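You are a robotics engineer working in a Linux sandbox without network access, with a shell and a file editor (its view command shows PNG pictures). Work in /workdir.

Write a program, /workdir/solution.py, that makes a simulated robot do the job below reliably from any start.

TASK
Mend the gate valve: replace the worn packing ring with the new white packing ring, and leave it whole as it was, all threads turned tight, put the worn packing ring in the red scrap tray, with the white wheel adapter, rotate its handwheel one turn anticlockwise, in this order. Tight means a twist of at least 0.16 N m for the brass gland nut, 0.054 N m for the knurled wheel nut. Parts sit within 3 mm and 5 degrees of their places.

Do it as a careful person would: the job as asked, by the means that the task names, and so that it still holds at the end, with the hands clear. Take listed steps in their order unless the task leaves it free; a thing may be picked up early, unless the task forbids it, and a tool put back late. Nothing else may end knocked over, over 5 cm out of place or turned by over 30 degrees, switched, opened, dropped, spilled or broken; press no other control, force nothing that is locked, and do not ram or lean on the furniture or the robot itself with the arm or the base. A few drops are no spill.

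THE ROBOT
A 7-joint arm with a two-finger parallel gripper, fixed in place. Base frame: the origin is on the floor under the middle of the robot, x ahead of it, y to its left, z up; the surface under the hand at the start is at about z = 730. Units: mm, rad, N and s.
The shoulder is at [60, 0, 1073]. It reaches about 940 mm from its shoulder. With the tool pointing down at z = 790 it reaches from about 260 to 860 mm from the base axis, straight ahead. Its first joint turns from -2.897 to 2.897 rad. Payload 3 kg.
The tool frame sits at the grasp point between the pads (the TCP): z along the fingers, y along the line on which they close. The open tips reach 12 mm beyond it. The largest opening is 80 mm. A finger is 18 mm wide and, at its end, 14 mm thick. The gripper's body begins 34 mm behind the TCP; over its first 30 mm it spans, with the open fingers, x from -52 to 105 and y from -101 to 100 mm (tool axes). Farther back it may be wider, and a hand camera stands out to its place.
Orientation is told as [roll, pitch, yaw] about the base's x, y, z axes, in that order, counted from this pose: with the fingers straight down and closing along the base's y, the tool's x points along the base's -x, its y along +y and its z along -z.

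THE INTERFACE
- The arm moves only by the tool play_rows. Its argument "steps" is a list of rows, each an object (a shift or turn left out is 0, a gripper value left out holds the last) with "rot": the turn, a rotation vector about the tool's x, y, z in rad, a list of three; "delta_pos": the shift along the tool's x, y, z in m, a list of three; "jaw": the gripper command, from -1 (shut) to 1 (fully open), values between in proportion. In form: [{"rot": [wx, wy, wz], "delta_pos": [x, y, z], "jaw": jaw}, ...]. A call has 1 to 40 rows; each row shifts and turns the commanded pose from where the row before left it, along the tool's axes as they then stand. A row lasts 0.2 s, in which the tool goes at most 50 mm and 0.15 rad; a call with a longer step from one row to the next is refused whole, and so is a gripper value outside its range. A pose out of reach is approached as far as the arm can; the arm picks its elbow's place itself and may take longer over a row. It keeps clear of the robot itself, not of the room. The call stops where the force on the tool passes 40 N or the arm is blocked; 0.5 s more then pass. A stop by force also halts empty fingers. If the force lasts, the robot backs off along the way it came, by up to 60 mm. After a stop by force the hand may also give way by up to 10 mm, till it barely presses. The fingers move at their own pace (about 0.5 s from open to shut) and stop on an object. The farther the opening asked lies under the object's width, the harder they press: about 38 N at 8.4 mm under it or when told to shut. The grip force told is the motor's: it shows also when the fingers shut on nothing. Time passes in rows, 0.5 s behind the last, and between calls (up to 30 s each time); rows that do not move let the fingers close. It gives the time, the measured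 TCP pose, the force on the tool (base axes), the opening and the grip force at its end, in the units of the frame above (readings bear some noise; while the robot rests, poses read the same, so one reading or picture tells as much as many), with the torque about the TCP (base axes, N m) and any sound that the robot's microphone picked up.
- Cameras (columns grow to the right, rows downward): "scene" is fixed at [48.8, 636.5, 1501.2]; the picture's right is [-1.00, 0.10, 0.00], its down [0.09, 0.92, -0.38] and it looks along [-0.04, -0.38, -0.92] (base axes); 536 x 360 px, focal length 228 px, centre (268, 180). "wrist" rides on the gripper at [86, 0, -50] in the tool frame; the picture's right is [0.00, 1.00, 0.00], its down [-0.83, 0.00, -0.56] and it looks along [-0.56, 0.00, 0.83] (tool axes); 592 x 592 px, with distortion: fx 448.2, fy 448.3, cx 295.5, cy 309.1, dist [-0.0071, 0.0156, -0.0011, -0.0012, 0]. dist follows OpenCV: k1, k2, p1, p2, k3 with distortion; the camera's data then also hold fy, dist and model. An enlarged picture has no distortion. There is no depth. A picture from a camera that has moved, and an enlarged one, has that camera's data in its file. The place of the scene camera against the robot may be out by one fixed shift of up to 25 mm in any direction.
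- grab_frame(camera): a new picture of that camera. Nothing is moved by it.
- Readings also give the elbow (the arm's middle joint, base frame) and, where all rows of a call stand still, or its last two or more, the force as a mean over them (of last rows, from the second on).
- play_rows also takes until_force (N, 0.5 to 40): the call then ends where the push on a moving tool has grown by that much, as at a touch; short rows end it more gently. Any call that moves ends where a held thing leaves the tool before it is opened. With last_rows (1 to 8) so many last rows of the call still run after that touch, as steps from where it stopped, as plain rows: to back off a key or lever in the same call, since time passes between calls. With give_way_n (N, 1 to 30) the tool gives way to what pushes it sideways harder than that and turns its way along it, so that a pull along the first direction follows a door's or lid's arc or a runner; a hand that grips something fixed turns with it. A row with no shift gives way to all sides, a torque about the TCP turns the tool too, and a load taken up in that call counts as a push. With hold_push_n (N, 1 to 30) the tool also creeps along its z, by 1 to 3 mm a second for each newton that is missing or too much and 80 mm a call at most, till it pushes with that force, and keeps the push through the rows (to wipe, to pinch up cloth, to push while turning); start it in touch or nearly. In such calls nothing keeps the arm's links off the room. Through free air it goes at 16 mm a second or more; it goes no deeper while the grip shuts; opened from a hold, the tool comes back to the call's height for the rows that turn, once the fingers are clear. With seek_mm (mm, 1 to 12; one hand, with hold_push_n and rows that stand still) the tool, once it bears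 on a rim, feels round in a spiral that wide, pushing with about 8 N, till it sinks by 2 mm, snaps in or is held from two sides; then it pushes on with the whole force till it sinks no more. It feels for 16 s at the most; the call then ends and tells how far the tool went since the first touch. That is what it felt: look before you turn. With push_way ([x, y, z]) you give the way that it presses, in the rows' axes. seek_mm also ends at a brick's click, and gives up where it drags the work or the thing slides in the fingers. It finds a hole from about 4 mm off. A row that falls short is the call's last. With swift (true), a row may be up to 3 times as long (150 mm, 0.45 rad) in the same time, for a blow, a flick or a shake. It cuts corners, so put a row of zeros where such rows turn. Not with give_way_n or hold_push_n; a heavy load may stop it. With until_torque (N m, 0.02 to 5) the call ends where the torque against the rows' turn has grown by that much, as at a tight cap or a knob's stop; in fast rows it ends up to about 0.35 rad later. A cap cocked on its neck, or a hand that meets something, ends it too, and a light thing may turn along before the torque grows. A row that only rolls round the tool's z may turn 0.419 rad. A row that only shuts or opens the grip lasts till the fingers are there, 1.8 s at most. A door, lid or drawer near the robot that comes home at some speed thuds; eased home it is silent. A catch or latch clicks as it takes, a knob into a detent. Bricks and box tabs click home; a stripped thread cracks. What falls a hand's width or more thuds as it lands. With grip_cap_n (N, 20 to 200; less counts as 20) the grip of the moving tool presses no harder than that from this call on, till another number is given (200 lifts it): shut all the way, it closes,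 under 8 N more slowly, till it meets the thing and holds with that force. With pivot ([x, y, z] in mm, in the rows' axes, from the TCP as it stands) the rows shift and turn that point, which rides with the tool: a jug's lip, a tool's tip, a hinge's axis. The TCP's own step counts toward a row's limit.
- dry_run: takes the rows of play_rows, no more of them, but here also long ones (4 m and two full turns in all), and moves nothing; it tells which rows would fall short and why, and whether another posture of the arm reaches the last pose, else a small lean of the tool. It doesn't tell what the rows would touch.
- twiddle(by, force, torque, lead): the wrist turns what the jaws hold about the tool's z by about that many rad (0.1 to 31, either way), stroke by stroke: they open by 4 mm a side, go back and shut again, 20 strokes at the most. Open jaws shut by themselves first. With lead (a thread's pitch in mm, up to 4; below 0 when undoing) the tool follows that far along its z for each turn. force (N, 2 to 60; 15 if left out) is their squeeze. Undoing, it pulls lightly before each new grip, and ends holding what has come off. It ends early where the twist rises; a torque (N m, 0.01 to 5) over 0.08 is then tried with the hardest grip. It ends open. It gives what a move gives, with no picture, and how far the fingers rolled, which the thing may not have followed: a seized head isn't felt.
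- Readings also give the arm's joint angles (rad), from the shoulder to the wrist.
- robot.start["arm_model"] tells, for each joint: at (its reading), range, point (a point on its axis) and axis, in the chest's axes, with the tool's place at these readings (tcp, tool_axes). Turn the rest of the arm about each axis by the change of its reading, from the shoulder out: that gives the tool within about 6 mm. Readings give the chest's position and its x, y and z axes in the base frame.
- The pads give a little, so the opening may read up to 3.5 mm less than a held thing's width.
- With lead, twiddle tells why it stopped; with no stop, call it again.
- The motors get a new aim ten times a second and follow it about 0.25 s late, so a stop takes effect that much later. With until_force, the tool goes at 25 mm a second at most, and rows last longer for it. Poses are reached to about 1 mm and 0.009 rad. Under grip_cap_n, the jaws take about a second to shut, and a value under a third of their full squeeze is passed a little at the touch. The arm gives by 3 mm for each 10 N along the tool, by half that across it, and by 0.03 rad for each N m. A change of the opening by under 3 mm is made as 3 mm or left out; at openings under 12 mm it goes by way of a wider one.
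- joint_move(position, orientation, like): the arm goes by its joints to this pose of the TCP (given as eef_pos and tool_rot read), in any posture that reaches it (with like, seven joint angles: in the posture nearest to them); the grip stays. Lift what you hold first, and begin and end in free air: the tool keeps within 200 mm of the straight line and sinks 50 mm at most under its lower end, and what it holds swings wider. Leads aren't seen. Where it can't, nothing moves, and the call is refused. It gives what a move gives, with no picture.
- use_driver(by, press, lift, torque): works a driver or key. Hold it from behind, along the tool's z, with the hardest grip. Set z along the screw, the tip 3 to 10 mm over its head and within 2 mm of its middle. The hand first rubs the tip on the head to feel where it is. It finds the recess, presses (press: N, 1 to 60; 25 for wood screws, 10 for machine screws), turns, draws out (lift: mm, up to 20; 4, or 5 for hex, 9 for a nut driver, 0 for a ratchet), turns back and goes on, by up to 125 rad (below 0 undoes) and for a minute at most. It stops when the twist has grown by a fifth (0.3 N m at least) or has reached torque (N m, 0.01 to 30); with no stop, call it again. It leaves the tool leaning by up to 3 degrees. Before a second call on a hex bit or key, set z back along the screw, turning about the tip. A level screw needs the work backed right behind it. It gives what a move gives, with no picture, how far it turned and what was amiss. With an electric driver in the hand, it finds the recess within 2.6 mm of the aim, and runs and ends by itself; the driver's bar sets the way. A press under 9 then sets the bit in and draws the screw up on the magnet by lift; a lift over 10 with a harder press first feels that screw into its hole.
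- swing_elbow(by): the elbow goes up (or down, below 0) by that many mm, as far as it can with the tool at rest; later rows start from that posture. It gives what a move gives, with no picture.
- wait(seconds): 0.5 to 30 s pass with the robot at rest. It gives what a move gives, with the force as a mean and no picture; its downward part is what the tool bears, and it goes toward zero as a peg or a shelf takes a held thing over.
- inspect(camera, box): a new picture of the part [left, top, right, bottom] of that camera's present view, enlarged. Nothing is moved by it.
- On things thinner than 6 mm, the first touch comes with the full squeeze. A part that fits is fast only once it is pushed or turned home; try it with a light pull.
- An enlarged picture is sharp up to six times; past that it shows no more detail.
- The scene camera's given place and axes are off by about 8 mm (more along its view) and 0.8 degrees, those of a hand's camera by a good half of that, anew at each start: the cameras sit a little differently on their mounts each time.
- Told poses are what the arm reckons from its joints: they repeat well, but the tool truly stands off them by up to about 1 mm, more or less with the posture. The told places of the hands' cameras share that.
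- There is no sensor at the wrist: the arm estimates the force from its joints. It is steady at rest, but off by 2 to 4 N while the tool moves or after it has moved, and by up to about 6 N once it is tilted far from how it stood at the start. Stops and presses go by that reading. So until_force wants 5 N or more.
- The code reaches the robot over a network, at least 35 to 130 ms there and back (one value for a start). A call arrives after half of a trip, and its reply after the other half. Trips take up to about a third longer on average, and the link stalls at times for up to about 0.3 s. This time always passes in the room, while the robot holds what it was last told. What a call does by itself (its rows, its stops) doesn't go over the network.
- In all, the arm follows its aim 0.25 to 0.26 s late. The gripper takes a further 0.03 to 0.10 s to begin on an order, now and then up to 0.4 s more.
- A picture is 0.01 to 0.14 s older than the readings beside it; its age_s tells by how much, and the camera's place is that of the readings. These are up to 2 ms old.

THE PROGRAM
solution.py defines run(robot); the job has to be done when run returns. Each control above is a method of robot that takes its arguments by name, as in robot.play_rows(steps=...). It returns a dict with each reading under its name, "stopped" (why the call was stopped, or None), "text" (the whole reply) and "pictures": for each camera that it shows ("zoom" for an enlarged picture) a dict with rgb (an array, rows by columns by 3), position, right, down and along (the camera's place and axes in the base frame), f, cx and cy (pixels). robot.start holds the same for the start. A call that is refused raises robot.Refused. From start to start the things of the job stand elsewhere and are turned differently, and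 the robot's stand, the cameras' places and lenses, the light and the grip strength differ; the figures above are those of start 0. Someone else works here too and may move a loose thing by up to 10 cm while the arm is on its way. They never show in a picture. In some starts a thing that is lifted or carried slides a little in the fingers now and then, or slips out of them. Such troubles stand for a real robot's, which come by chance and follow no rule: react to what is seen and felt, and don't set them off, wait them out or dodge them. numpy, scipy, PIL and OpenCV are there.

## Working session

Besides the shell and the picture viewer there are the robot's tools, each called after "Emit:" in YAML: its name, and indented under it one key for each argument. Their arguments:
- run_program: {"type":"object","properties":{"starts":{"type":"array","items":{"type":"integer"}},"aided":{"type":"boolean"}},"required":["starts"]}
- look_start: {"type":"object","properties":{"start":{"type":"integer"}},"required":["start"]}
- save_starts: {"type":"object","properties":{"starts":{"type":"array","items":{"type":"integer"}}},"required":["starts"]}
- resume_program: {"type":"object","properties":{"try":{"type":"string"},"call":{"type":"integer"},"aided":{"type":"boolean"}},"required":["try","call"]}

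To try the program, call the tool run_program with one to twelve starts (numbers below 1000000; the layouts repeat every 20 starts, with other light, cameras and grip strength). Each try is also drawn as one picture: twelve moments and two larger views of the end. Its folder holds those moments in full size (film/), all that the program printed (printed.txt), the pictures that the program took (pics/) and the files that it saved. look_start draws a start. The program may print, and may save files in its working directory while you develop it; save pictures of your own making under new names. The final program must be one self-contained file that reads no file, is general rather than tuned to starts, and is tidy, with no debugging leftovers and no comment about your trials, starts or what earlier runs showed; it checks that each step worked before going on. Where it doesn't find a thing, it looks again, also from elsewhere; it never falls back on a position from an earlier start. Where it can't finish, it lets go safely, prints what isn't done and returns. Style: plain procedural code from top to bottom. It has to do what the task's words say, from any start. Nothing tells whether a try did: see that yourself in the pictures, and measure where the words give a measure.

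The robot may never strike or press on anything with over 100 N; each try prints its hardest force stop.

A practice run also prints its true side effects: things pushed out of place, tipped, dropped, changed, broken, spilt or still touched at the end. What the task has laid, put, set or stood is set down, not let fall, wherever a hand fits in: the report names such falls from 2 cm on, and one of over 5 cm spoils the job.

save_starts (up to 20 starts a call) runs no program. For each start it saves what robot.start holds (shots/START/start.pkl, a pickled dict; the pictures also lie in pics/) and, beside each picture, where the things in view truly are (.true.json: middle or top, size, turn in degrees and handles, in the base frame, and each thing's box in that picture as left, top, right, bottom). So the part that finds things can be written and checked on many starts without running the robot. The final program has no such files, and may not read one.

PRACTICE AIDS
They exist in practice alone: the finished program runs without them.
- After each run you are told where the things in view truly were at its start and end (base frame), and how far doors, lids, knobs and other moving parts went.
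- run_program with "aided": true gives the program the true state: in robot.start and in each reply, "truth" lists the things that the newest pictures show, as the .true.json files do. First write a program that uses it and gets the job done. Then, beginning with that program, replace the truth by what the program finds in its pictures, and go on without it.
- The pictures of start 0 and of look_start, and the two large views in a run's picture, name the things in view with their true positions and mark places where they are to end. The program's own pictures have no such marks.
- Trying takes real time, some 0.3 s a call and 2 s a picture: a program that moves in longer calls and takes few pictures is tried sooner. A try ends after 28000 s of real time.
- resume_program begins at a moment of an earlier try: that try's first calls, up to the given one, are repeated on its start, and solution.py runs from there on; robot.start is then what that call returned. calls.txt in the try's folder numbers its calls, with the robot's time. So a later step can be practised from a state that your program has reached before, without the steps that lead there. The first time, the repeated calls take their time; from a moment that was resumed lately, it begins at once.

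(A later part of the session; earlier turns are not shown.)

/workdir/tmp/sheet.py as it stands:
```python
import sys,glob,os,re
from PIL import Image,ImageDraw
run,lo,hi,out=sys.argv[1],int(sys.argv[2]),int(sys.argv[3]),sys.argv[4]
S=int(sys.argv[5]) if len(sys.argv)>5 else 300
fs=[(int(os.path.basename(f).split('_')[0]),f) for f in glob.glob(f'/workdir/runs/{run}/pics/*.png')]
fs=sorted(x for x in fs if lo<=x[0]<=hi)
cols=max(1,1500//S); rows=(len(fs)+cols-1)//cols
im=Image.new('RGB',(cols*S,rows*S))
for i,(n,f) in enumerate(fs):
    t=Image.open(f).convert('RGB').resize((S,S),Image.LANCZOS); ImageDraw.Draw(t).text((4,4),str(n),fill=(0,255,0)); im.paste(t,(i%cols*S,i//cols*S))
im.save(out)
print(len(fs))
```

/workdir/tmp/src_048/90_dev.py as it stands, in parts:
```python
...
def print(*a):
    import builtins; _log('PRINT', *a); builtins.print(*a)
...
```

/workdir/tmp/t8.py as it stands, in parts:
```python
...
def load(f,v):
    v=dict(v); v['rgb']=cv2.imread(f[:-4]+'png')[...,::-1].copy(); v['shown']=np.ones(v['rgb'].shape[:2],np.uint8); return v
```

View /workdir/tmp/s83b.png

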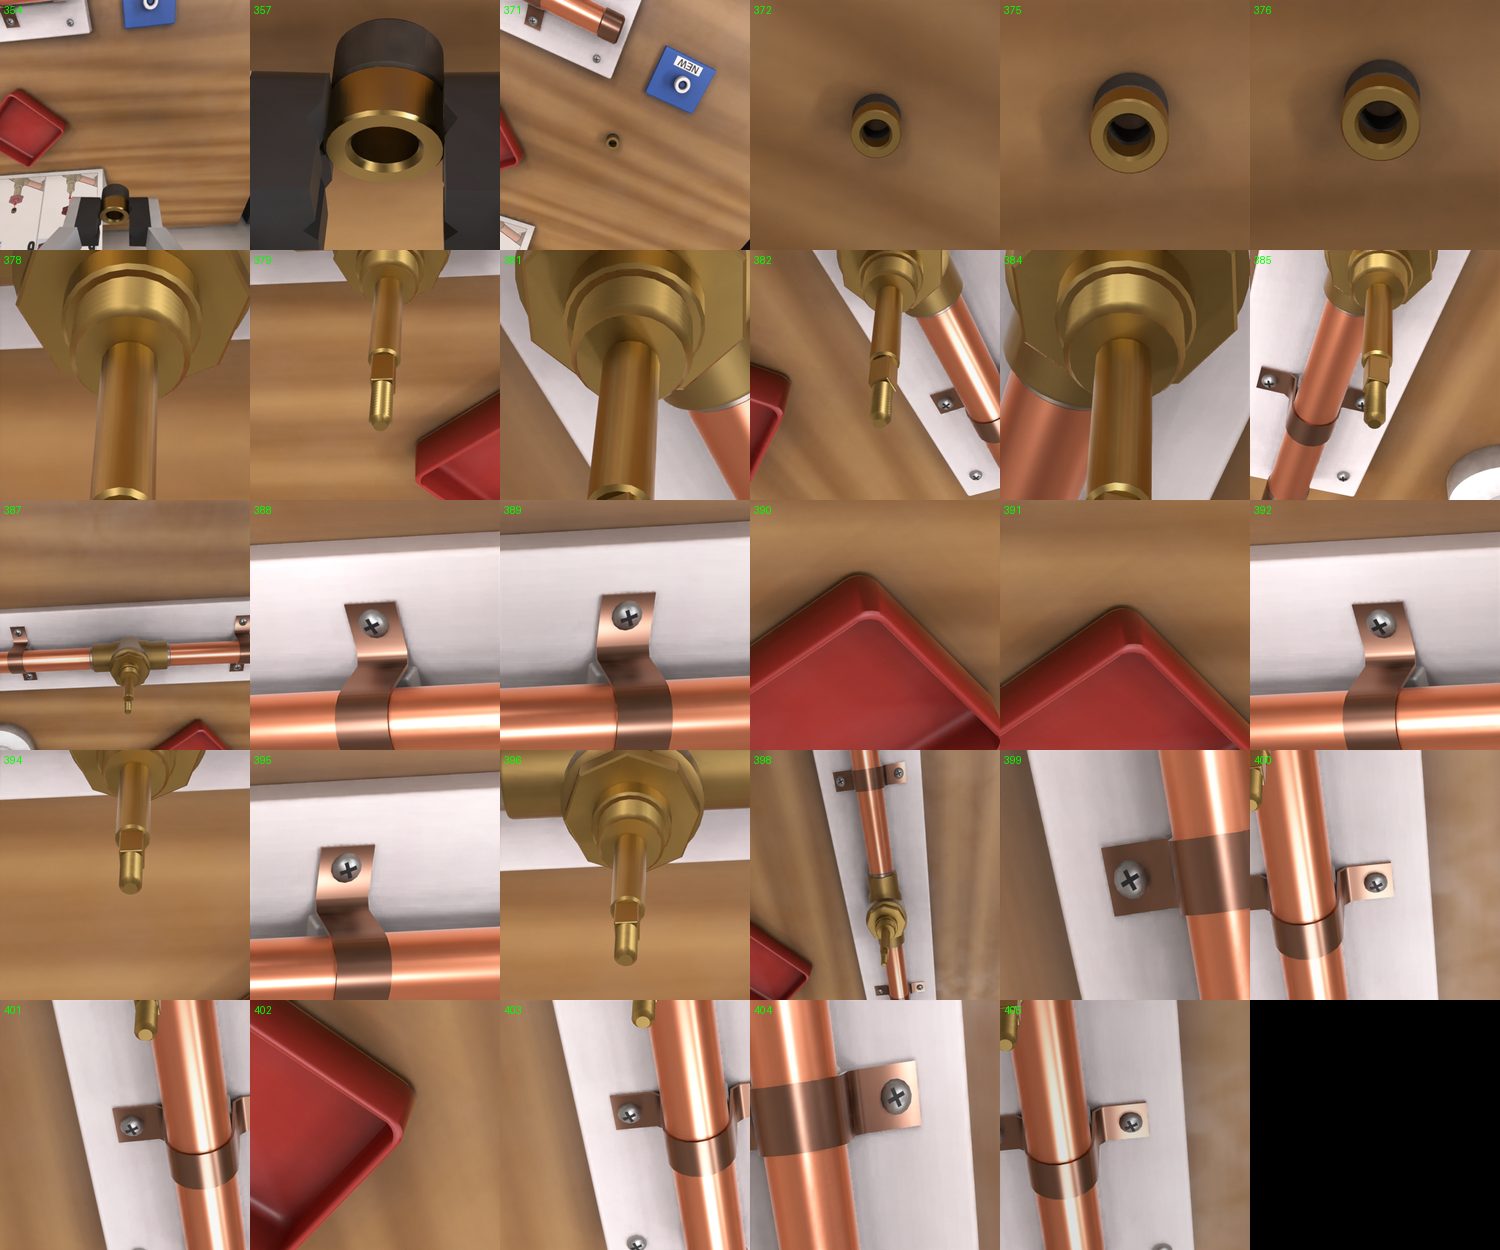

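```bash
cd /workdir && for d in runs/048_start*; do echo "== $d"; grep -a "^\[[0-9]*\] mount" $d/log.txt | tail -1 | cut -c1-110; awk '/STEP take the gland ring off/{f=1} /STEP take the worn/{f=0} f' $d/log.txt | grep -a -E "match collar|grip_cap" | head -3 | cut -c1-230; done
```

```text
== runs/048_start66
[27] mount [ -1.27 -39.14 -91.94] [ 0.09 -0.26  0.19] [293.51 547.83 873.15] err 0.22
[267] match collar  score 0.86 [293.4  547.47 833.36] d [-0.11 -0.35  0.22] rpy [0. 0. 0.] span [1.5 3.  0. ] 0.4s ('TRUE', [293.0, 548.0], [826.0, 833.0], -45.0, 0)
[276]     play_rows {'grip_cap_n': 20} t 333.5 [293.6, 547.8, 839.5] [0.0, -0.002, 1.164] F [1.3, 0.0, 1.2] Tz 0.04 w 13.6     stop: 
[278] match collar HELD score 0.73 [293.04 547.21 883.95] d [-0.19 -0.5   0.53] rpy [-0.1 -0.   0. ] span [3.   5.   0.12] 0.5s ('TRUE', [293.0, 548.0], [877.0, 884.0], -45.0, 0)
== runs/048_start67
[25] mount [ -1.05 -39.54 -90.61] [-0.35 -0.25  0.78] [364.5  477.35 873.13] err 0.19
[259] match collar  score 0.83 [364.98 477.21 833.19] d [ 0.47 -0.14  0.05] rpy [0. 0. 0.] span [1.5 3.  0. ] 0.6s ('TRUE', [364.0, 477.0], [826.0, 833.0], -45.0, 0)
[272]     play_rows {'grip_cap_n': 20} t 318.1 [364.9, 477.2, 839.8] [0.0, 0.0, 0.997] F [2.4, -0.7, 1.1] Tz 0.06 w 14.3     stop: 
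[274] match collar HELD score 0.74 [364.26 476.41 882.38] d [-0.15 -0.3   0.01] rpy [0.1 0.1 0. ] span [3.   5.   0.12] 0.5s ('TRUE', [364.0, 477.0], [875.0, 882.0], -45.0, 0)
== runs/048_start68
[25] mount [ -3.12 -42.91 -92.38] [-0.73  0.43 -0.27] [364.21 406.67 872.69] err 0.17
[252] match collar  score 0.85 [364.5  406.65 832.31] d [ 0.28 -0.02 -0.39] rpy [0. 0. 0.] span [1.5 3.  0. ] 0.5s ('TRUE', [364.0, 407.0], [826.0, 833.0], -45.0, 0)
[265]     play_rows {'grip_cap_n': 20} t 331.4 [364.2, 407.2, 838.7] [0.003, 0.002, 0.932] F [-0.5, 1.0, -0.2] Tz -0.09 w 14.6     stop: 
[267] match collar HELD score 0.78 [363.49 406.66 881.62] d [-0.53  0.23  0.  ] rpy [-0.2 -0.2  0. ] span [3.   5.   0.12] 0.5s ('TRUE', [363.0, 407.0], [875.0, 882.0], -45.0, 0)
== runs/048_start69
[25] mount [  5.44 -42.19 -83.85] [-1.29 -0.52  0.88] [364.39 336.57 873.42] err 0.34
[258] match collar  score 0.84 [364.81 336.79 832.74] d [ 0.42  0.22 -0.68] rpy [0. 0. 0.] span [1.5 3.  0. ] 0.4s ('TRUE', [364.0, 336.0], [826.0, 833.0], -45.0, 0)
[271]     play_rows {'grip_cap_n': 20} t 344.2 [364.0, 336.3, 840.1] [0.005, -0.003, 0.834] F [0.1, 0.1, -0.1] Tz 0.1 w 14.8     stop: 
[273] match collar HELD score 0.73 [364.54 336.27 883.88] d [-0.13 -0.   -0.1 ] rpy [0.2 0.1 0. ] span [3.   5.   0.12] 0.5s ('TRUE', [364.0, 336.0], [877.0, 884.0], -45.0, 0)
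== runs/048_start70
[33] mount [ -1.03 -41.01 -93.95] [ 0.23 -0.4  -0.36] [328.17 370.71 872.45] err 0.22
[258] match collar  score 0.82 [328.11 371.1  833.19] d [-0.07  0.39  0.74] rpy [0. 0. 0.] span [1.5 3.  0. ] 0.5s ('TRUE', [329.0, 371.0], [826.0, 833.0], -45.0, 0)
[271]     play_rows {'grip_cap_n': 20} t 336.3 [328.1, 371.0, 840.7] [0.006, -0.001, 0.944] F [1.0, 0.0, -0.2] Tz 0.02 w 14.5     stop: 
[273] match collar HELD score 0.76 [329.12 370.16 881.65] d [ 0.07  0.2  -0.94] rpy [-0.3  0.2 -0. ] span [3.   5.   0.12] 0.4s ('TRUE', [329.0, 370.0], [875.0, 882.0], -46.0, 0)
== runs/048_start71
[25] mount [ -0.73 -45.25 -90.21] [ 0.46  0.88 -0.56] [257.93 442.29 873.86] err 0.20
[261] match collar  score 0.85 [258.08 442.09 833.93] d [ 0.15 -0.21  0.07] rpy [0. 0. 0.] span [1.5 3.  0. ] 0.4s ('TRUE', [258.0, 442.0], [826.0, 833.0], -45.0, 0)
[271]     play_rows {'grip_cap_n': 20} t 334.5 [257.9, 442.4, 840.3] [-0.004, -0.002, 1.148] F [0.4, 0.9, -0.9] Tz -0.17 w 13.8     stop: 
[273] match collar HELD score 0.75 [257.61 442.11 884.51] d [-0.42 -0.19  0.24] rpy [-0.1 -0.   0. ] span [3.   5.   0.12] 0.4s ('TRUE', [258.0, 442.0], [877.0, 884.0], -45.0, 0)
== runs/048_start72
[28] mount [ -0.74 -42.37 -92.39] [-0.7  -0.16 -0.18] [293.08 548.26 874.15] err 0.18
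[264] match collar  score 0.86 [292.98 548.28 833.94] d [-0.09  0.02 -0.21] rpy [0. 0. 0.] span [1.5 3.  0. ] 0.4s ('TRUE', [293.0, 548.0], [826.0, 833.0], -45.0, 0)
[277]     play_rows {'grip_cap_n': 20} t 332.9 [293.2, 548.3, 840.2] [-0.002, -0.002, 1.173] F [2.9, -1.3, 0.3] Tz -0.03 w 13.9     stop: 
[279] match collar HELD score 0.72 [293.   547.95 883.49] d [ 0.21 -0.04  0.08] rpy [-0.1 -0.1  0. ] span [3.   5.   0.12] 0.4s ('TRUE', [293.0, 548.0], [876.0, 883.0], -45.0, 0)
== runs/048_start73
[25] mount [ -4.05 -47.01 -84.72] [ 0.39  0.34 -0.61] [433.82 406.96 872.97] err 0.17
[251] match collar  score 0.87 [433.94 407.09 832.89] d [ 0.12  0.13 -0.08] rpy [0. 0. 0.] span [1.5 3.  0. ] 0.4s ('TRUE', [435.0, 407.0], [826.0, 833.0], -45.0, 0)
[261]     play_rows {'grip_cap_n': 20} t 314.7 [433.5, 406.9, 839.3] [0.005, 0.002, 0.825] F [1.0, 0.5, 1.0] Tz 0.07 w 14.8     stop: 
[263] match collar HELD score 0.77 [434.46 406.53 882.01] d [-0.17  0.17 -0.02] rpy [0.  0.2 0. ] span [3.   5.   0.12] 0.5s ('TRUE', [435.0, 407.0], [875.0, 882.0], -45.0, 0)
== runs/048_start74
[27] mount [  0.24 -45.48 -93.34] [-1.03  0.75 -0.14] [363.94 406.7  872.71] err 0.17
[260] match collar  score 0.89 [363.63 406.48 832.98] d [-0.31 -0.22  0.27] rpy [0. 0. 0.] span [1.5 3.  0. ] 0.4s ('TRUE', [364.0, 407.0], [826.0, 833.0], -45.0, 0)
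[274]     play_rows {'grip_cap_n': 20} t 336.5 [364.2, 406.5, 839.5] [0.0, 0.005, 0.934] F [-0.4, -1.0, 0.9] Tz -0.13 w 14.6     stop: 
[276] match collar HELD score 0.76 [364.34 406.13 883.76] d [ 0.09 -0.75  0.57] rpy [-0.1 -0.  -0. ] span [3.   5.   0.12] 0.4s ('TRUE', [365.0, 406.0], [877.0, 884.0], -45.0, 0)
== runs/048_start76
[25] mount [  2.34 -41.7  -98.16] [ 0.03 -0.31 -0.02] [257.49 513.   873.24] err 0.25
[259] match collar  score 0.84 [257.28 512.97 833.13] d [-0.21 -0.03 -0.1 ] rpy [0. 0. 0.] span [1.5 3.  0. ] 0.4s ('TRUE', [258.0, 513.0], [826.0, 833.0], -45.0, 0)
[272]     play_rows {'grip_cap_n': 20} t 332.1 [257.4, 512.5, 839.4] [0.002, 0.0, 1.206] F [-0.9, -2.5, 0.4] Tz 0.16 w 14.1     stop: 
[274] match collar HELD score 0.69 [257.21 512.36 883.61] d [-0.02 -0.3   0.33] rpy [-1.7 -0.8  0. ] span [3.   5.   0.12] 0.5s ('TRUE', [258.0, 512.0], [876.0, 884.0], -41.0, 2)
== runs/048_start78
[29] mount [ -3.22 -39.75 -90.2 ] [ 0.94 -0.38  1.22] [221.86 477.   873.26] err 0.17
[265] match collar  score 0.82 [222.25 476.88 832.74] d [ 0.39 -0.11 -0.52] rpy [0. 0. 0.] span [1.5 3.  0. ] 0.4s ('TRUE', [223.0, 477.0], [826.0, 833.0], -45.0, 0)
[279]     play_rows {'grip_cap_n': 20} t 342.5 [221.9, 477.2, 839.3] [0.002, -0.002, 1.246] F [1.4, -1.2, -0.3] Tz -0.09 w 13.8     stop: 
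[281] match collar HELD score 0.68 [221.69 476.11 883.99] d [-0.56 -0.07  0.15] rpy [ 0.8 -0.1 -0. ] span [3.   5.   0.12] 0.4s ('TRUE', [222.0, 477.0], [877.0, 884.0], -41.0, 1)
== runs/048_start79
[30] mount [ -1.2  -46.41 -87.5 ] [ 0.96 -0.44  0.21] [363.32 406.06 872.78] err 0.25
[289] match collar  score 0.86 [363.27 405.71 832.79] d [-0.05 -0.35  0.01] rpy [0. 0. 0.] span [1.5 3.  0. ] 0.4s ('TRUE', [364.0, 406.0], [826.0, 833.0], -44.0, 0)
[302]     play_rows {'grip_cap_n': 20} t 367.8 [364.0, 406.1, 838.6] [0.0, -0.005, 0.927] F [-0.8, -0.2, 0.6] Tz 0.04 w 14.6     stop: 
[304] match collar HELD score 0.77 [363.23 405.94 882.96] d [ 0.58  0.07 -0.12] rpy [-0.5  0.3  0.1] span [3.   5.   0.12] 0.4s ('TRUE', [363.0, 406.0], [877.0, 884.0], -44.0, 0)
```

```bash
cd /workdir && python3 - <<'E'
from PIL import Image,ImageDraw
import glob,os,json,numpy as np
# gland ring in the hand just after the lift, in all starts of the last run
out=Image.new('RGB',(1500,1000))
for k,d in enumerate(sorted(glob.glob('runs/049_start*'))):
    fs=sorted((int(os.path.basename(f).split('_')[0]),f) for f in glob.glob(d+'/pics/*zoom.json'))
    got=[]
    for n,f in fs:
        j=json.load(open(f))
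        if 1700<j['f']<1950 and j['cy']<-300 and 925<j['position'][2]<945: got.append((n,f,j))
    if not got: print(d,'none'); continue
    n,f,j=got[0]; print(d,n,j['position'],j['f'],j['cx'],j['cy'])
    t=Image.open(f.replace('.json','.png')).convert('RGB').resize((333,333)); ImageDraw.Draw(t).text((4,4),d[-7:]+' '+str(n),fill=(0,255,0)); out.paste(t,(k%4*340,k//4*333))
out.save('tmp/collars.png')
E
```

```text
runs/049_start80 none
runs/049_start81 313 [359.2, 63.2, 938.2] 1739.2 355.6 -356.9
runs/049_start82 none
runs/049_start83 317 [358.3, -15.4, 936.5] 1823.4 421.5 -468.0
runs/049_start84 none
runs/049_start85 none
runs/049_start86 303 [259.5, 468.0, 938.1] 1716.6 347.1 -371.5
runs/049_start87 none
runs/049_start88 none
runs/049_start89 none
runs/049_start90 none
runs/049_start91 none
```

View /workdir/tmp/collars.png

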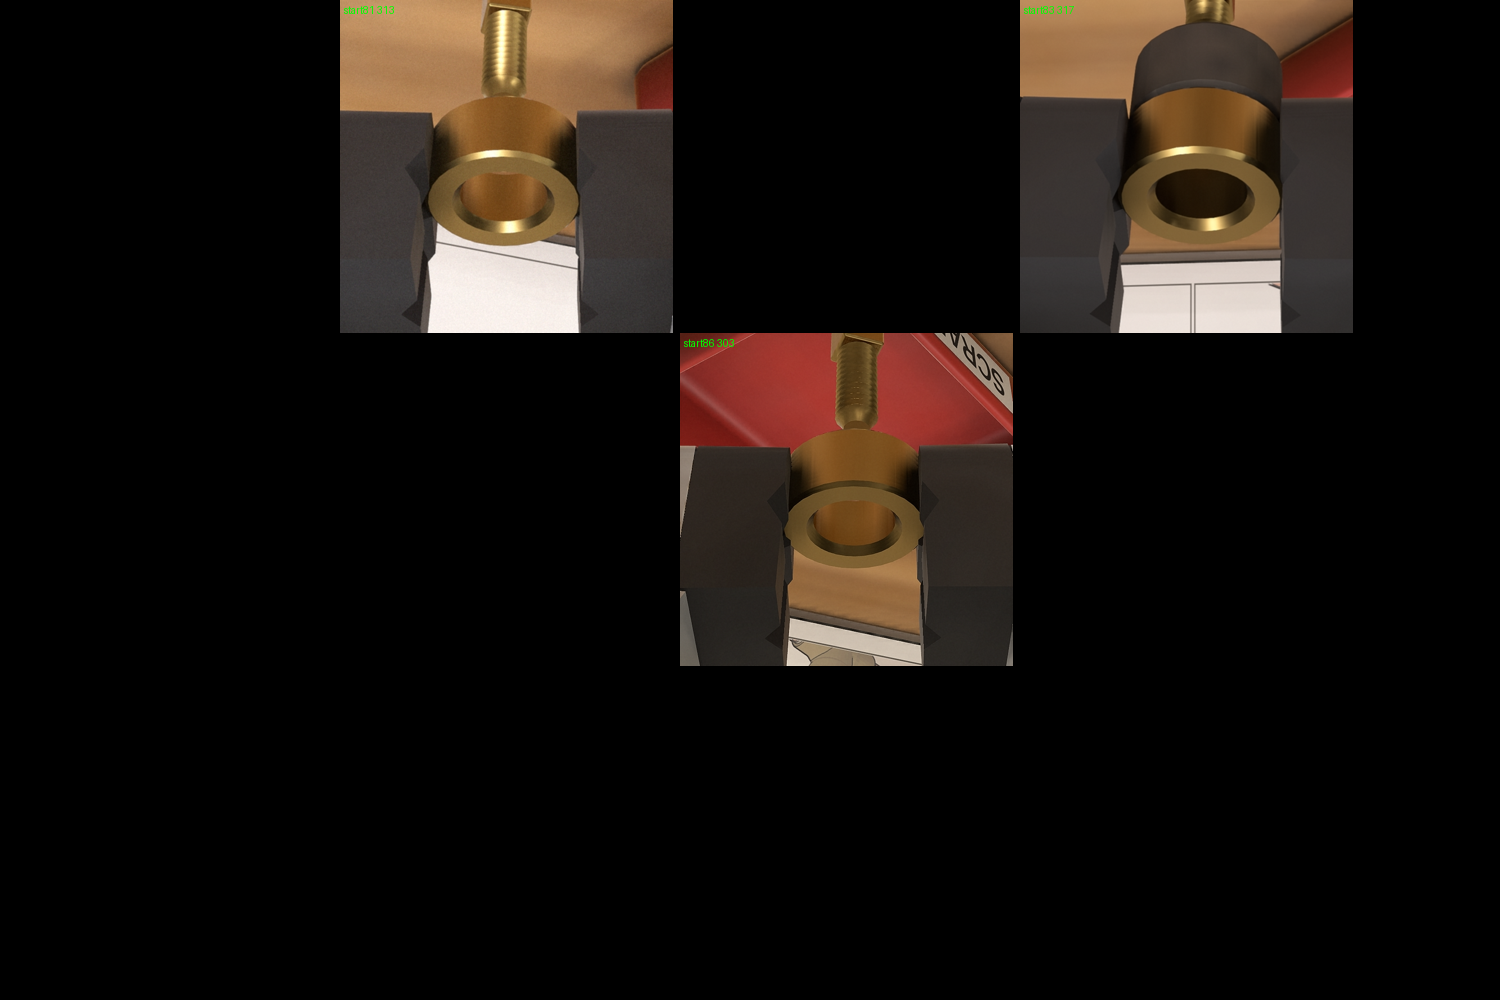

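```bash
cd /workdir && awk '$2>480 && $2<760' runs/049_start82/calls.txt | awk '{printf "%s:%s:%s ", $1,int($2),substr($4,1,2)} END{print ""}'; python3 tmp/sheet.py 049_start82 440 640 tmp/s82.png 214
```

```text
389:483:pl 390:484:pl 391:484:in 392:486:pl 393:486:in 394:487:pl 395:488:pl 396:489:pl 397:490:pl 398:491:pl 399:493:pl 400:494:pl 401:495:pl 402:497:pl 403:503:pl 404:504:pl 405:504:in 406:506:pl 407:507:in 408:508:pl 409:508:pl 410:511:pl 411:512:pl 412:513:pl 413:515:pl 414:518:pl 415:519:pl 416:519:in 417:522:pl 418:522:in 419:523:pl 420:524:pl 421:525:pl 422:525:pl 423:526:pl 424:529:pl 425:530:pl 426:531:pl 427:533:pl 428:536:pl 429:537:pl 430:537:in 431:539:pl 432:540:in 433:541:pl 434:542:pl 435:542:pl 436:543:pl 437:544:pl 438:546:pl 439:547:pl 440:549:pl 441:551:pl 442:552:pl 443:553:pl 444:553:in 445:556:pl 446:556:in 447:557:pl 448:558:pl 449:559:pl 450:559:pl 451:560:pl 452:563:pl 453:564:pl 454:565:pl 455:567:pl 456:573:pl 457:574:pl 458:574:in 459:576:pl 460:576:in 461:578:pl 462:578:pl 463:579:pl 464:581:pl 465:582:pl 466:583:pl 467:584:pl 468:584:pl 469:586:pl 470:587:pl 471:589:pl 472:590:pl 473:592:pl 474:594:pl 475:594:pl 476:595:pl 477:596:pl 478:597:pl 479:597:pl 480:598:in 481:599:pl 482:600:pl 483:600:pl 484:601:pl 485:602:pl 486:606:pl 487:607:wa 488:610:pl 489:611:wa 490:612:pl 491:613:pl 492:614:pl 493:615:pl 494:616:pl 495:616:in 496:619:pl 497:620:pl 498:620:in 499:622:pl 500:623:in 501:624:pl 502:624:pl 503:625:pl 504:626:pl 505:627:pl 506:629:pl 507:630:pl 508:631:pl 509:631:pl 510:632:pl 511:634:pl 512:636:pl 513:638:pl 514:639:pl 515:640:pl 516:641:pl 517:642:pl 518:643:pl 519:643:pl 520:644:pl 521:644:in 522:645:pl 523:646:pl 524:647:pl 525:648:pl 526:649:pl 527:654:pl 528:656:pl 529:657:pl 530:658:pl 531:659:pl 532:660:pl 533:660:in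 534:662:pl 535:663:pl 536:663:in 537:665:pl 538:666:in 539:667:pl 540:668:pl 541:668:pl 542:669:pl 543:670:pl 544:671:pl 545:672:pl 546:673:pl 547:674:pl 548:675:pl 549:676:pl 550:677:pl 551:679:pl 552:680:pl 553:681:pl 554:682:pl 555:683:pl 556:684:pl 557:685:pl 558:685:pl 559:685:in 560:687:pl 561:687:pl 562:688:pl 563:689:pl 564:690:pl 565:690:in 566:691:pl 567:697:pl 568:699:pl 569:700:wa 570:701:pl 571:702:pl 572:703:pl 573:704:pl 574:704:in 575:706:pl 576:707:pl 577:708:pl 578:709:pl 579:710:pl 580:711:pl 581:711:pl 582:713:pl 
21
```

View /workdir/tmp/s82.png

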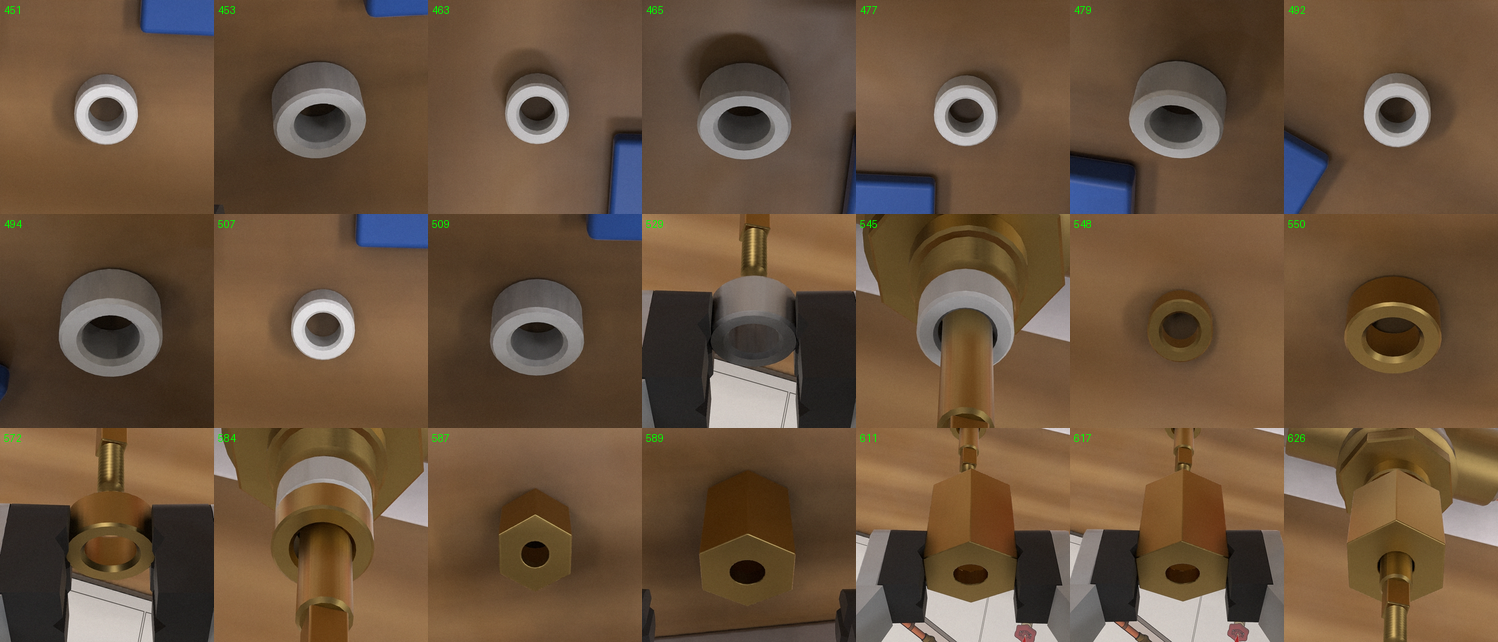

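```bash
cd /workdir && ls runs/049_start82/pics | grep png | awk -F_ '$1>=400 && $1<=452' | sort -n | tr '\n' ' '; python3 - <<'E'
import json,glob,os,numpy as np
from scipy.spatial.transform import Rotation as R
for n in (410,412,420,422,424,426,428,430,432,434,436,438,440,451,453,463,465,477,479,492,494,507,509):
    for f in glob.glob(f'runs/049_start82/pics/{n}_*.json'):
        j=json.load(open(f)); y=np.array(j['right']); a=np.array(j['along']); d=np.array(j['down'])
        x=-0.83*d-0.56*a; z=-0.56*d+0.83*a; x/=np.linalg.norm(x); z/=np.linalg.norm(z)
        tcp=np.array(j['position'])-86*x+50*z
        print(n,tcp.round(0),'x',x.round(2),'y',y.round(2),'z',z.round(2))
E
python3 tmp/sheet.py 049_start82 400 450 tmp/s82.png 370
```

```text
404_zoom.png 418_zoom.png 421_zoom.png 436_zoom.png 438_zoom.png 451_zoom.png 436 [249. 758. 902.] x [ 0.24  0.97 -0.01] y [ 0.97 -0.24 -0.  ] z [-0.   -0.01 -1.  ]
438 [245. 758. 773.] x [0.24 0.97 0.05] y [ 0.97 -0.24  0.  ] z [ 0.01  0.04 -1.  ]
451 [245. 757. 902.] x [-0.68 -0.74 -0.  ] y [-0.74  0.68  0.  ] z [-0.    0.01 -1.  ]
453 [245. 758. 772.] x [-0.67 -0.74  0.03] y [-0.73  0.67  0.15] z [-0.13  0.07 -0.99]
463 [244. 757. 902.] x [ 0.72 -0.69 -0.01] y [-0.69 -0.72  0.  ] z [-0.01  0.   -1.  ]
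465 [244. 757. 772.] x [ 0.72 -0.69 -0.01] y [-0.69 -0.72  0.  ] z [-0.01  0.   -1.  ]
477 [245. 757. 902.] x [ 0.67  0.74 -0.  ] y [ 0.74 -0.67  0.  ] z [-0. -0. -1.]
479 [245. 757. 772.] x [ 0.67  0.74 -0.04] y [ 0.73 -0.67 -0.15] z [-0.14  0.07 -0.99]
492 [244. 758. 902.] x [ 0.24  0.97 -0.  ] y [ 0.97 -0.24 -0.  ] z [-0. -0. -1.]
494 [245. 758. 772.] x [0.24 0.97 0.04] y [ 0.97 -0.24 -0.  ] z [ 0.01  0.04 -1.  ]
507 [246. 757. 901.] x [-0.69 -0.72 -0.01] y [-0.72  0.69  0.  ] z [ 0.    0.01 -1.  ]
509 [246. 757. 772.] x [-0.69 -0.72 -0.01] y [-0.72  0.69  0.  ] z [ 0.    0.01 -1.  ]
5
```

View /workdir/tmp/s82.png

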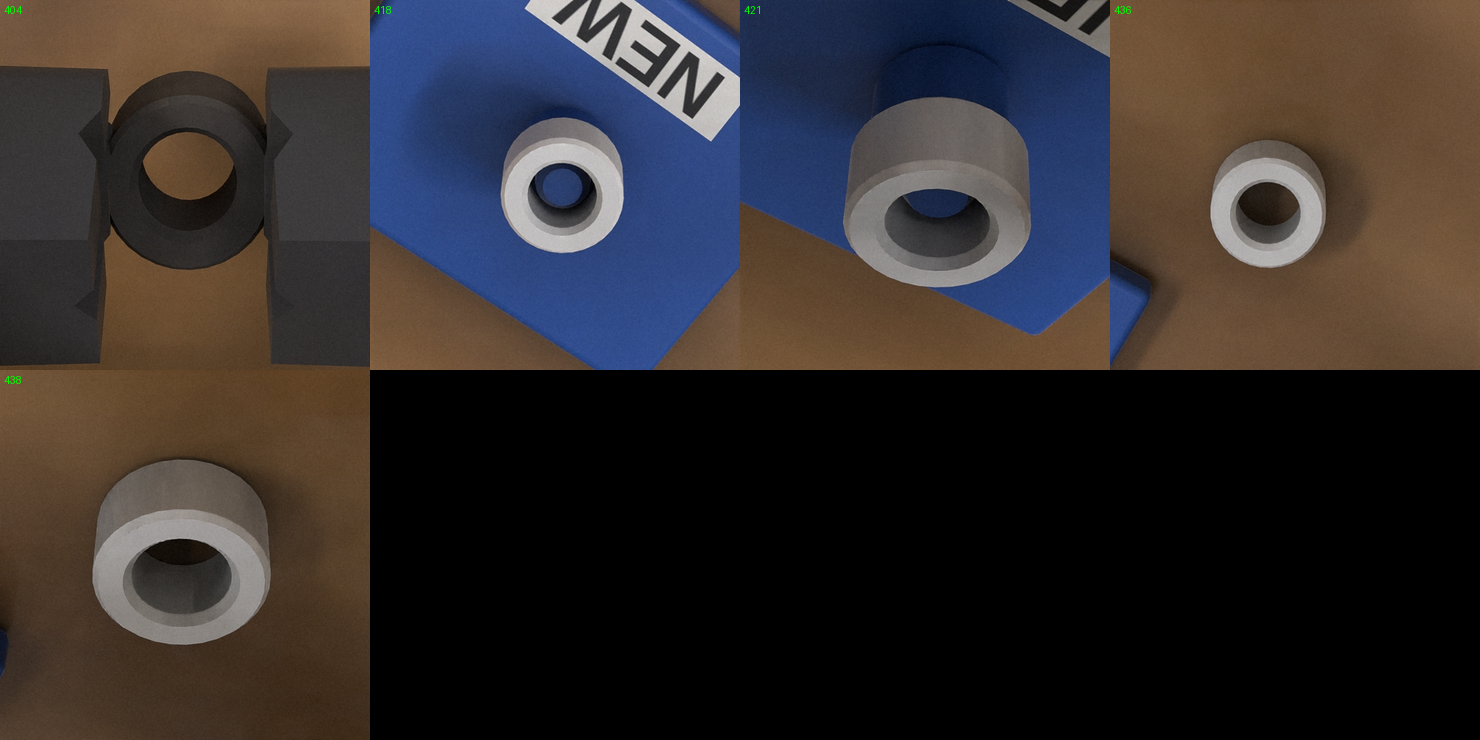

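```bash
cd /workdir && cat > tmp/holder.py <<'E'
import json,glob,os,numpy as np,cv2
from PIL import Image
# the blue holder against the ring on it and the valve's turn, from the wide pictures
true={80:((364,407),-45),81:((445,80),-90),82:((364,548),-45),83:((445,-20),-90),84:((400,513),-45),85:((329,442),-45),86:((293,548),-45),87:((364,477),-45),88:((364,407),-45),89:((364,336),-45),90:((329,371),-45),91:((258,442),-45)}
for s,(v,yaw) in true.items():
    fs=sorted((int(os.path.basename(f).split('_')[0]),f) for f in glob.glob(f'runs/049_start{s}/pics/*wrist.json'))
    k=0
    for n,f in fs:
        j=json.load(open(f)); rgb=np.array(Image.open(f[:-4]+'png').convert('RGB')).astype(float)
        m=((rgb[...,2]>rgb[...,0]*1.5)&(rgb[...,2]>rgb[...,1]*1.2)&(rgb[...,2]>50)).astype(np.uint8)
        cs,_=cv2.findContours(m,cv2.RETR_EXTERNAL,cv2.CHAIN_APPROX_NONE)
        for c in cs:
            c=c[:,0].astype(float)
            if cv2.contourArea(c.astype(np.int32))<2000 or c.min()<2 or c.max()>589: continue
            d=(c-[j['cx'],j['cy']])/j['f']; ray=np.c_[d,np.ones(len(d))]@np.array([j['right'],j['down'],j['along']])
            p=np.array(j['position'])+ray*(733-j['position'][2])/ray[:,2:]
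            a=np.radians(yaw); q=(p[:,:2]-v)@np.array([[np.cos(a),-np.sin(a)],[np.sin(a),np.cos(a)]])
            r=cv2.minAreaRect(q.astype(np.float32))
            if abs(r[0][0]+270)<40 and k<2: print(s,n,np.round(r[0]),np.round(r[1]),round(r[2]),q.min(0).round(),q.max(0).round()); k+=1
E
python3 tmp/holder.py
awk '$2>340 && $2<440' runs/049_start84/calls.txt | awk '{printf "%s:%s:%s ", $1,$2,substr($4,1,2)} END{print ""}'
```

```text
80 2 [-275.   21.] [61. 51.] 0 [-305.   -4.] [-244.   47.]
80 47 [-276.   22.] [60. 50.] 0 [-306.   -3.] [-246.   48.]
81 0 [-264.   21.] [60. 50.] 0 [-294.   -5.] [-234.   45.]
81 2 [-265.   23.] [60. 50.] 0 [-295.   -2.] [-235.   48.]
82 47 [-267.   16.] [50. 60.] 90 [-297.   -9.] [-237.   41.]
83 0 [-265.   25.] [49. 60.] 90 [-295.    1.] [-235.   50.]
83 2 [-269.   27.] [50. 60.] 90 [-299.    2.] [-239.   52.]
84 48 [-271.   16.] [51. 60.] 90 [-301.  -10.] [-241.   41.]
84 332 [-273.   17.] [52. 61.] 90 [-303.   -9.] [-242.   43.]
85 0 [-274.   20.] [49. 58.] 90 [-303.   -4.] [-245.   45.]
85 55 [-275.   19.] [49. 58.] 90 [-304.   -6.] [-246.   43.]
86 50 [-265.   24.] [59. 50.] 0 [-294.   -1.] [-235.   49.]
86 266 [-261.   22.] [51. 59.] 90 [-290.   -4.] [-231.   47.]
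87 46 [-279.   16.] [50. 59.] 90 [-309.   -9.] [-250.   41.]
87 318 [-280.   18.] [51. 60.] 90 [-310.   -8.] [-250.   43.]
88 0 [-278.   20.] [50. 59.] 90 [-308.   -5.] [-249.   45.]
88 8 [-273.   14.] [50. 61.] 90 [-304.  -11.] [-243.   39.]
89 4 [-270.   16.] [50. 60.] 90 [-300.   -9.] [-240.   41.]
89 55 [-271.   14.] [59. 50.] 0 [-301.  -10.] [-242.   39.]
90 46 [-271.   22.] [59. 49.] 0 [-300.   -2.] [-241.   47.]
90 297 [-270.   22.] [59. 51.] 0 [-300.   -3.] [-240.   48.]
91 54 [-270.   20.] [50. 60.] 90 [-300.   -5.] [-240.   46.]
91 332 [-271.   23.] [61. 53.] 0 [-302.   -4.] [-241.   49.]
291:340.1:pl 292:341.5:pl 293:341.6:gr 294:343.6:pl 295:344.4:pl 296:345.1:pl 297:345.9:pl 298:346.7:pl 299:346.8:in 300:347.9:pl 301:348.7:pl 302:349.5:pl 303:350.3:pl 304:351.1:pl 305:352.8:pl 306:356.3:pl 307:357.6:wa 308:358.6:pl 309:360.0:pl 310:361.8:pl 311:363.1:pl 312:363.2:in 313:364.9:pl 314:366.5:pl 315:368.1:pl 316:368.9:pl 317:369.6:pl 318:370.4:pl 319:371.2:pl 320:372.6:pl 321:373.4:pl 322:374.1:pl 323:374.9:pl 324:375.7:pl 325:377.5:pl 326:381.0:pl 327:381.1:in 328:382.5:pl 329:383.9:pl 330:385.5:wa 331:388.0:pl 332:388.1:gr 333:390.1:pl 334:390.9:pl 335:391.6:pl 336:392.4:pl 337:393.2:pl 338:393.3:in 339:394.5:pl 340:395.2:pl 341:396.0:pl 342:396.8:pl 343:397.6:pl 344:399.4:pl 345:402.8:pl 346:404.2:wa 347:405.1:pl 348:406.5:pl 349:408.3:pl 350:409.5:pl 351:411.8:pl 352:411.8:in 353:412.5:in 354:417.2:pl 355:417.3:in 356:417.8:in 357:421.6:pl 358:424.4:pl 359:424.5:in 360:426.8:pl 361:426.9:in 362:428.0:pl 363:428.8:pl 364:429.6:pl 365:430.4:pl 366:431.1:pl 367:432.5:pl 368:433.3:pl 369:434.1:pl 370:434.9:pl 371:435.6:pl 372:437.6:pl 373:439.0:pl 
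```

```bash
cd /workdir && ls runs/049_start85/pics | grep png | sort -n | tail -32 | tr '\n' ' '; echo; ls runs/049_start90/pics | grep png | sort -n | tail -14 | tr '\n' ' '; python3 tmp/sheet.py 049_start85 640 790 tmp/s85.png 250; python3 tmp/sheet.py 049_start84 330 430 tmp/s84.png 250
```

```text
570_zoom.png 585_zoom.png 588_zoom.png 590_zoom.png 609_zoom.png 613_zoom.png 615_zoom.png 617_zoom.png 618_zoom.png 619_zoom.png 620_zoom.png 623_zoom.png 625_zoom.png 635_zoom.png 641_zoom.png 655_zoom.png 674_zoom.png 691_zoom.png 693_zoom.png 695_zoom.png 697_zoom.png 713_zoom.png 719_zoom.png 728_zoom.png 730_zoom.png 732_zoom.png 736_zoom.png 738_zoom.png 755_zoom.png 796_zoom.png 809_zoom.png 811_zoom.png 
699_zoom.png 702_zoom.png 704_zoom.png 716_zoom.png 722_zoom.png 735_zoom.png 737_zoom.png 739_zoom.png 742_zoom.png 744_zoom.png 764_zoom.png 806_zoom.png 820_zoom.png 823_zoom.png 15
13
```

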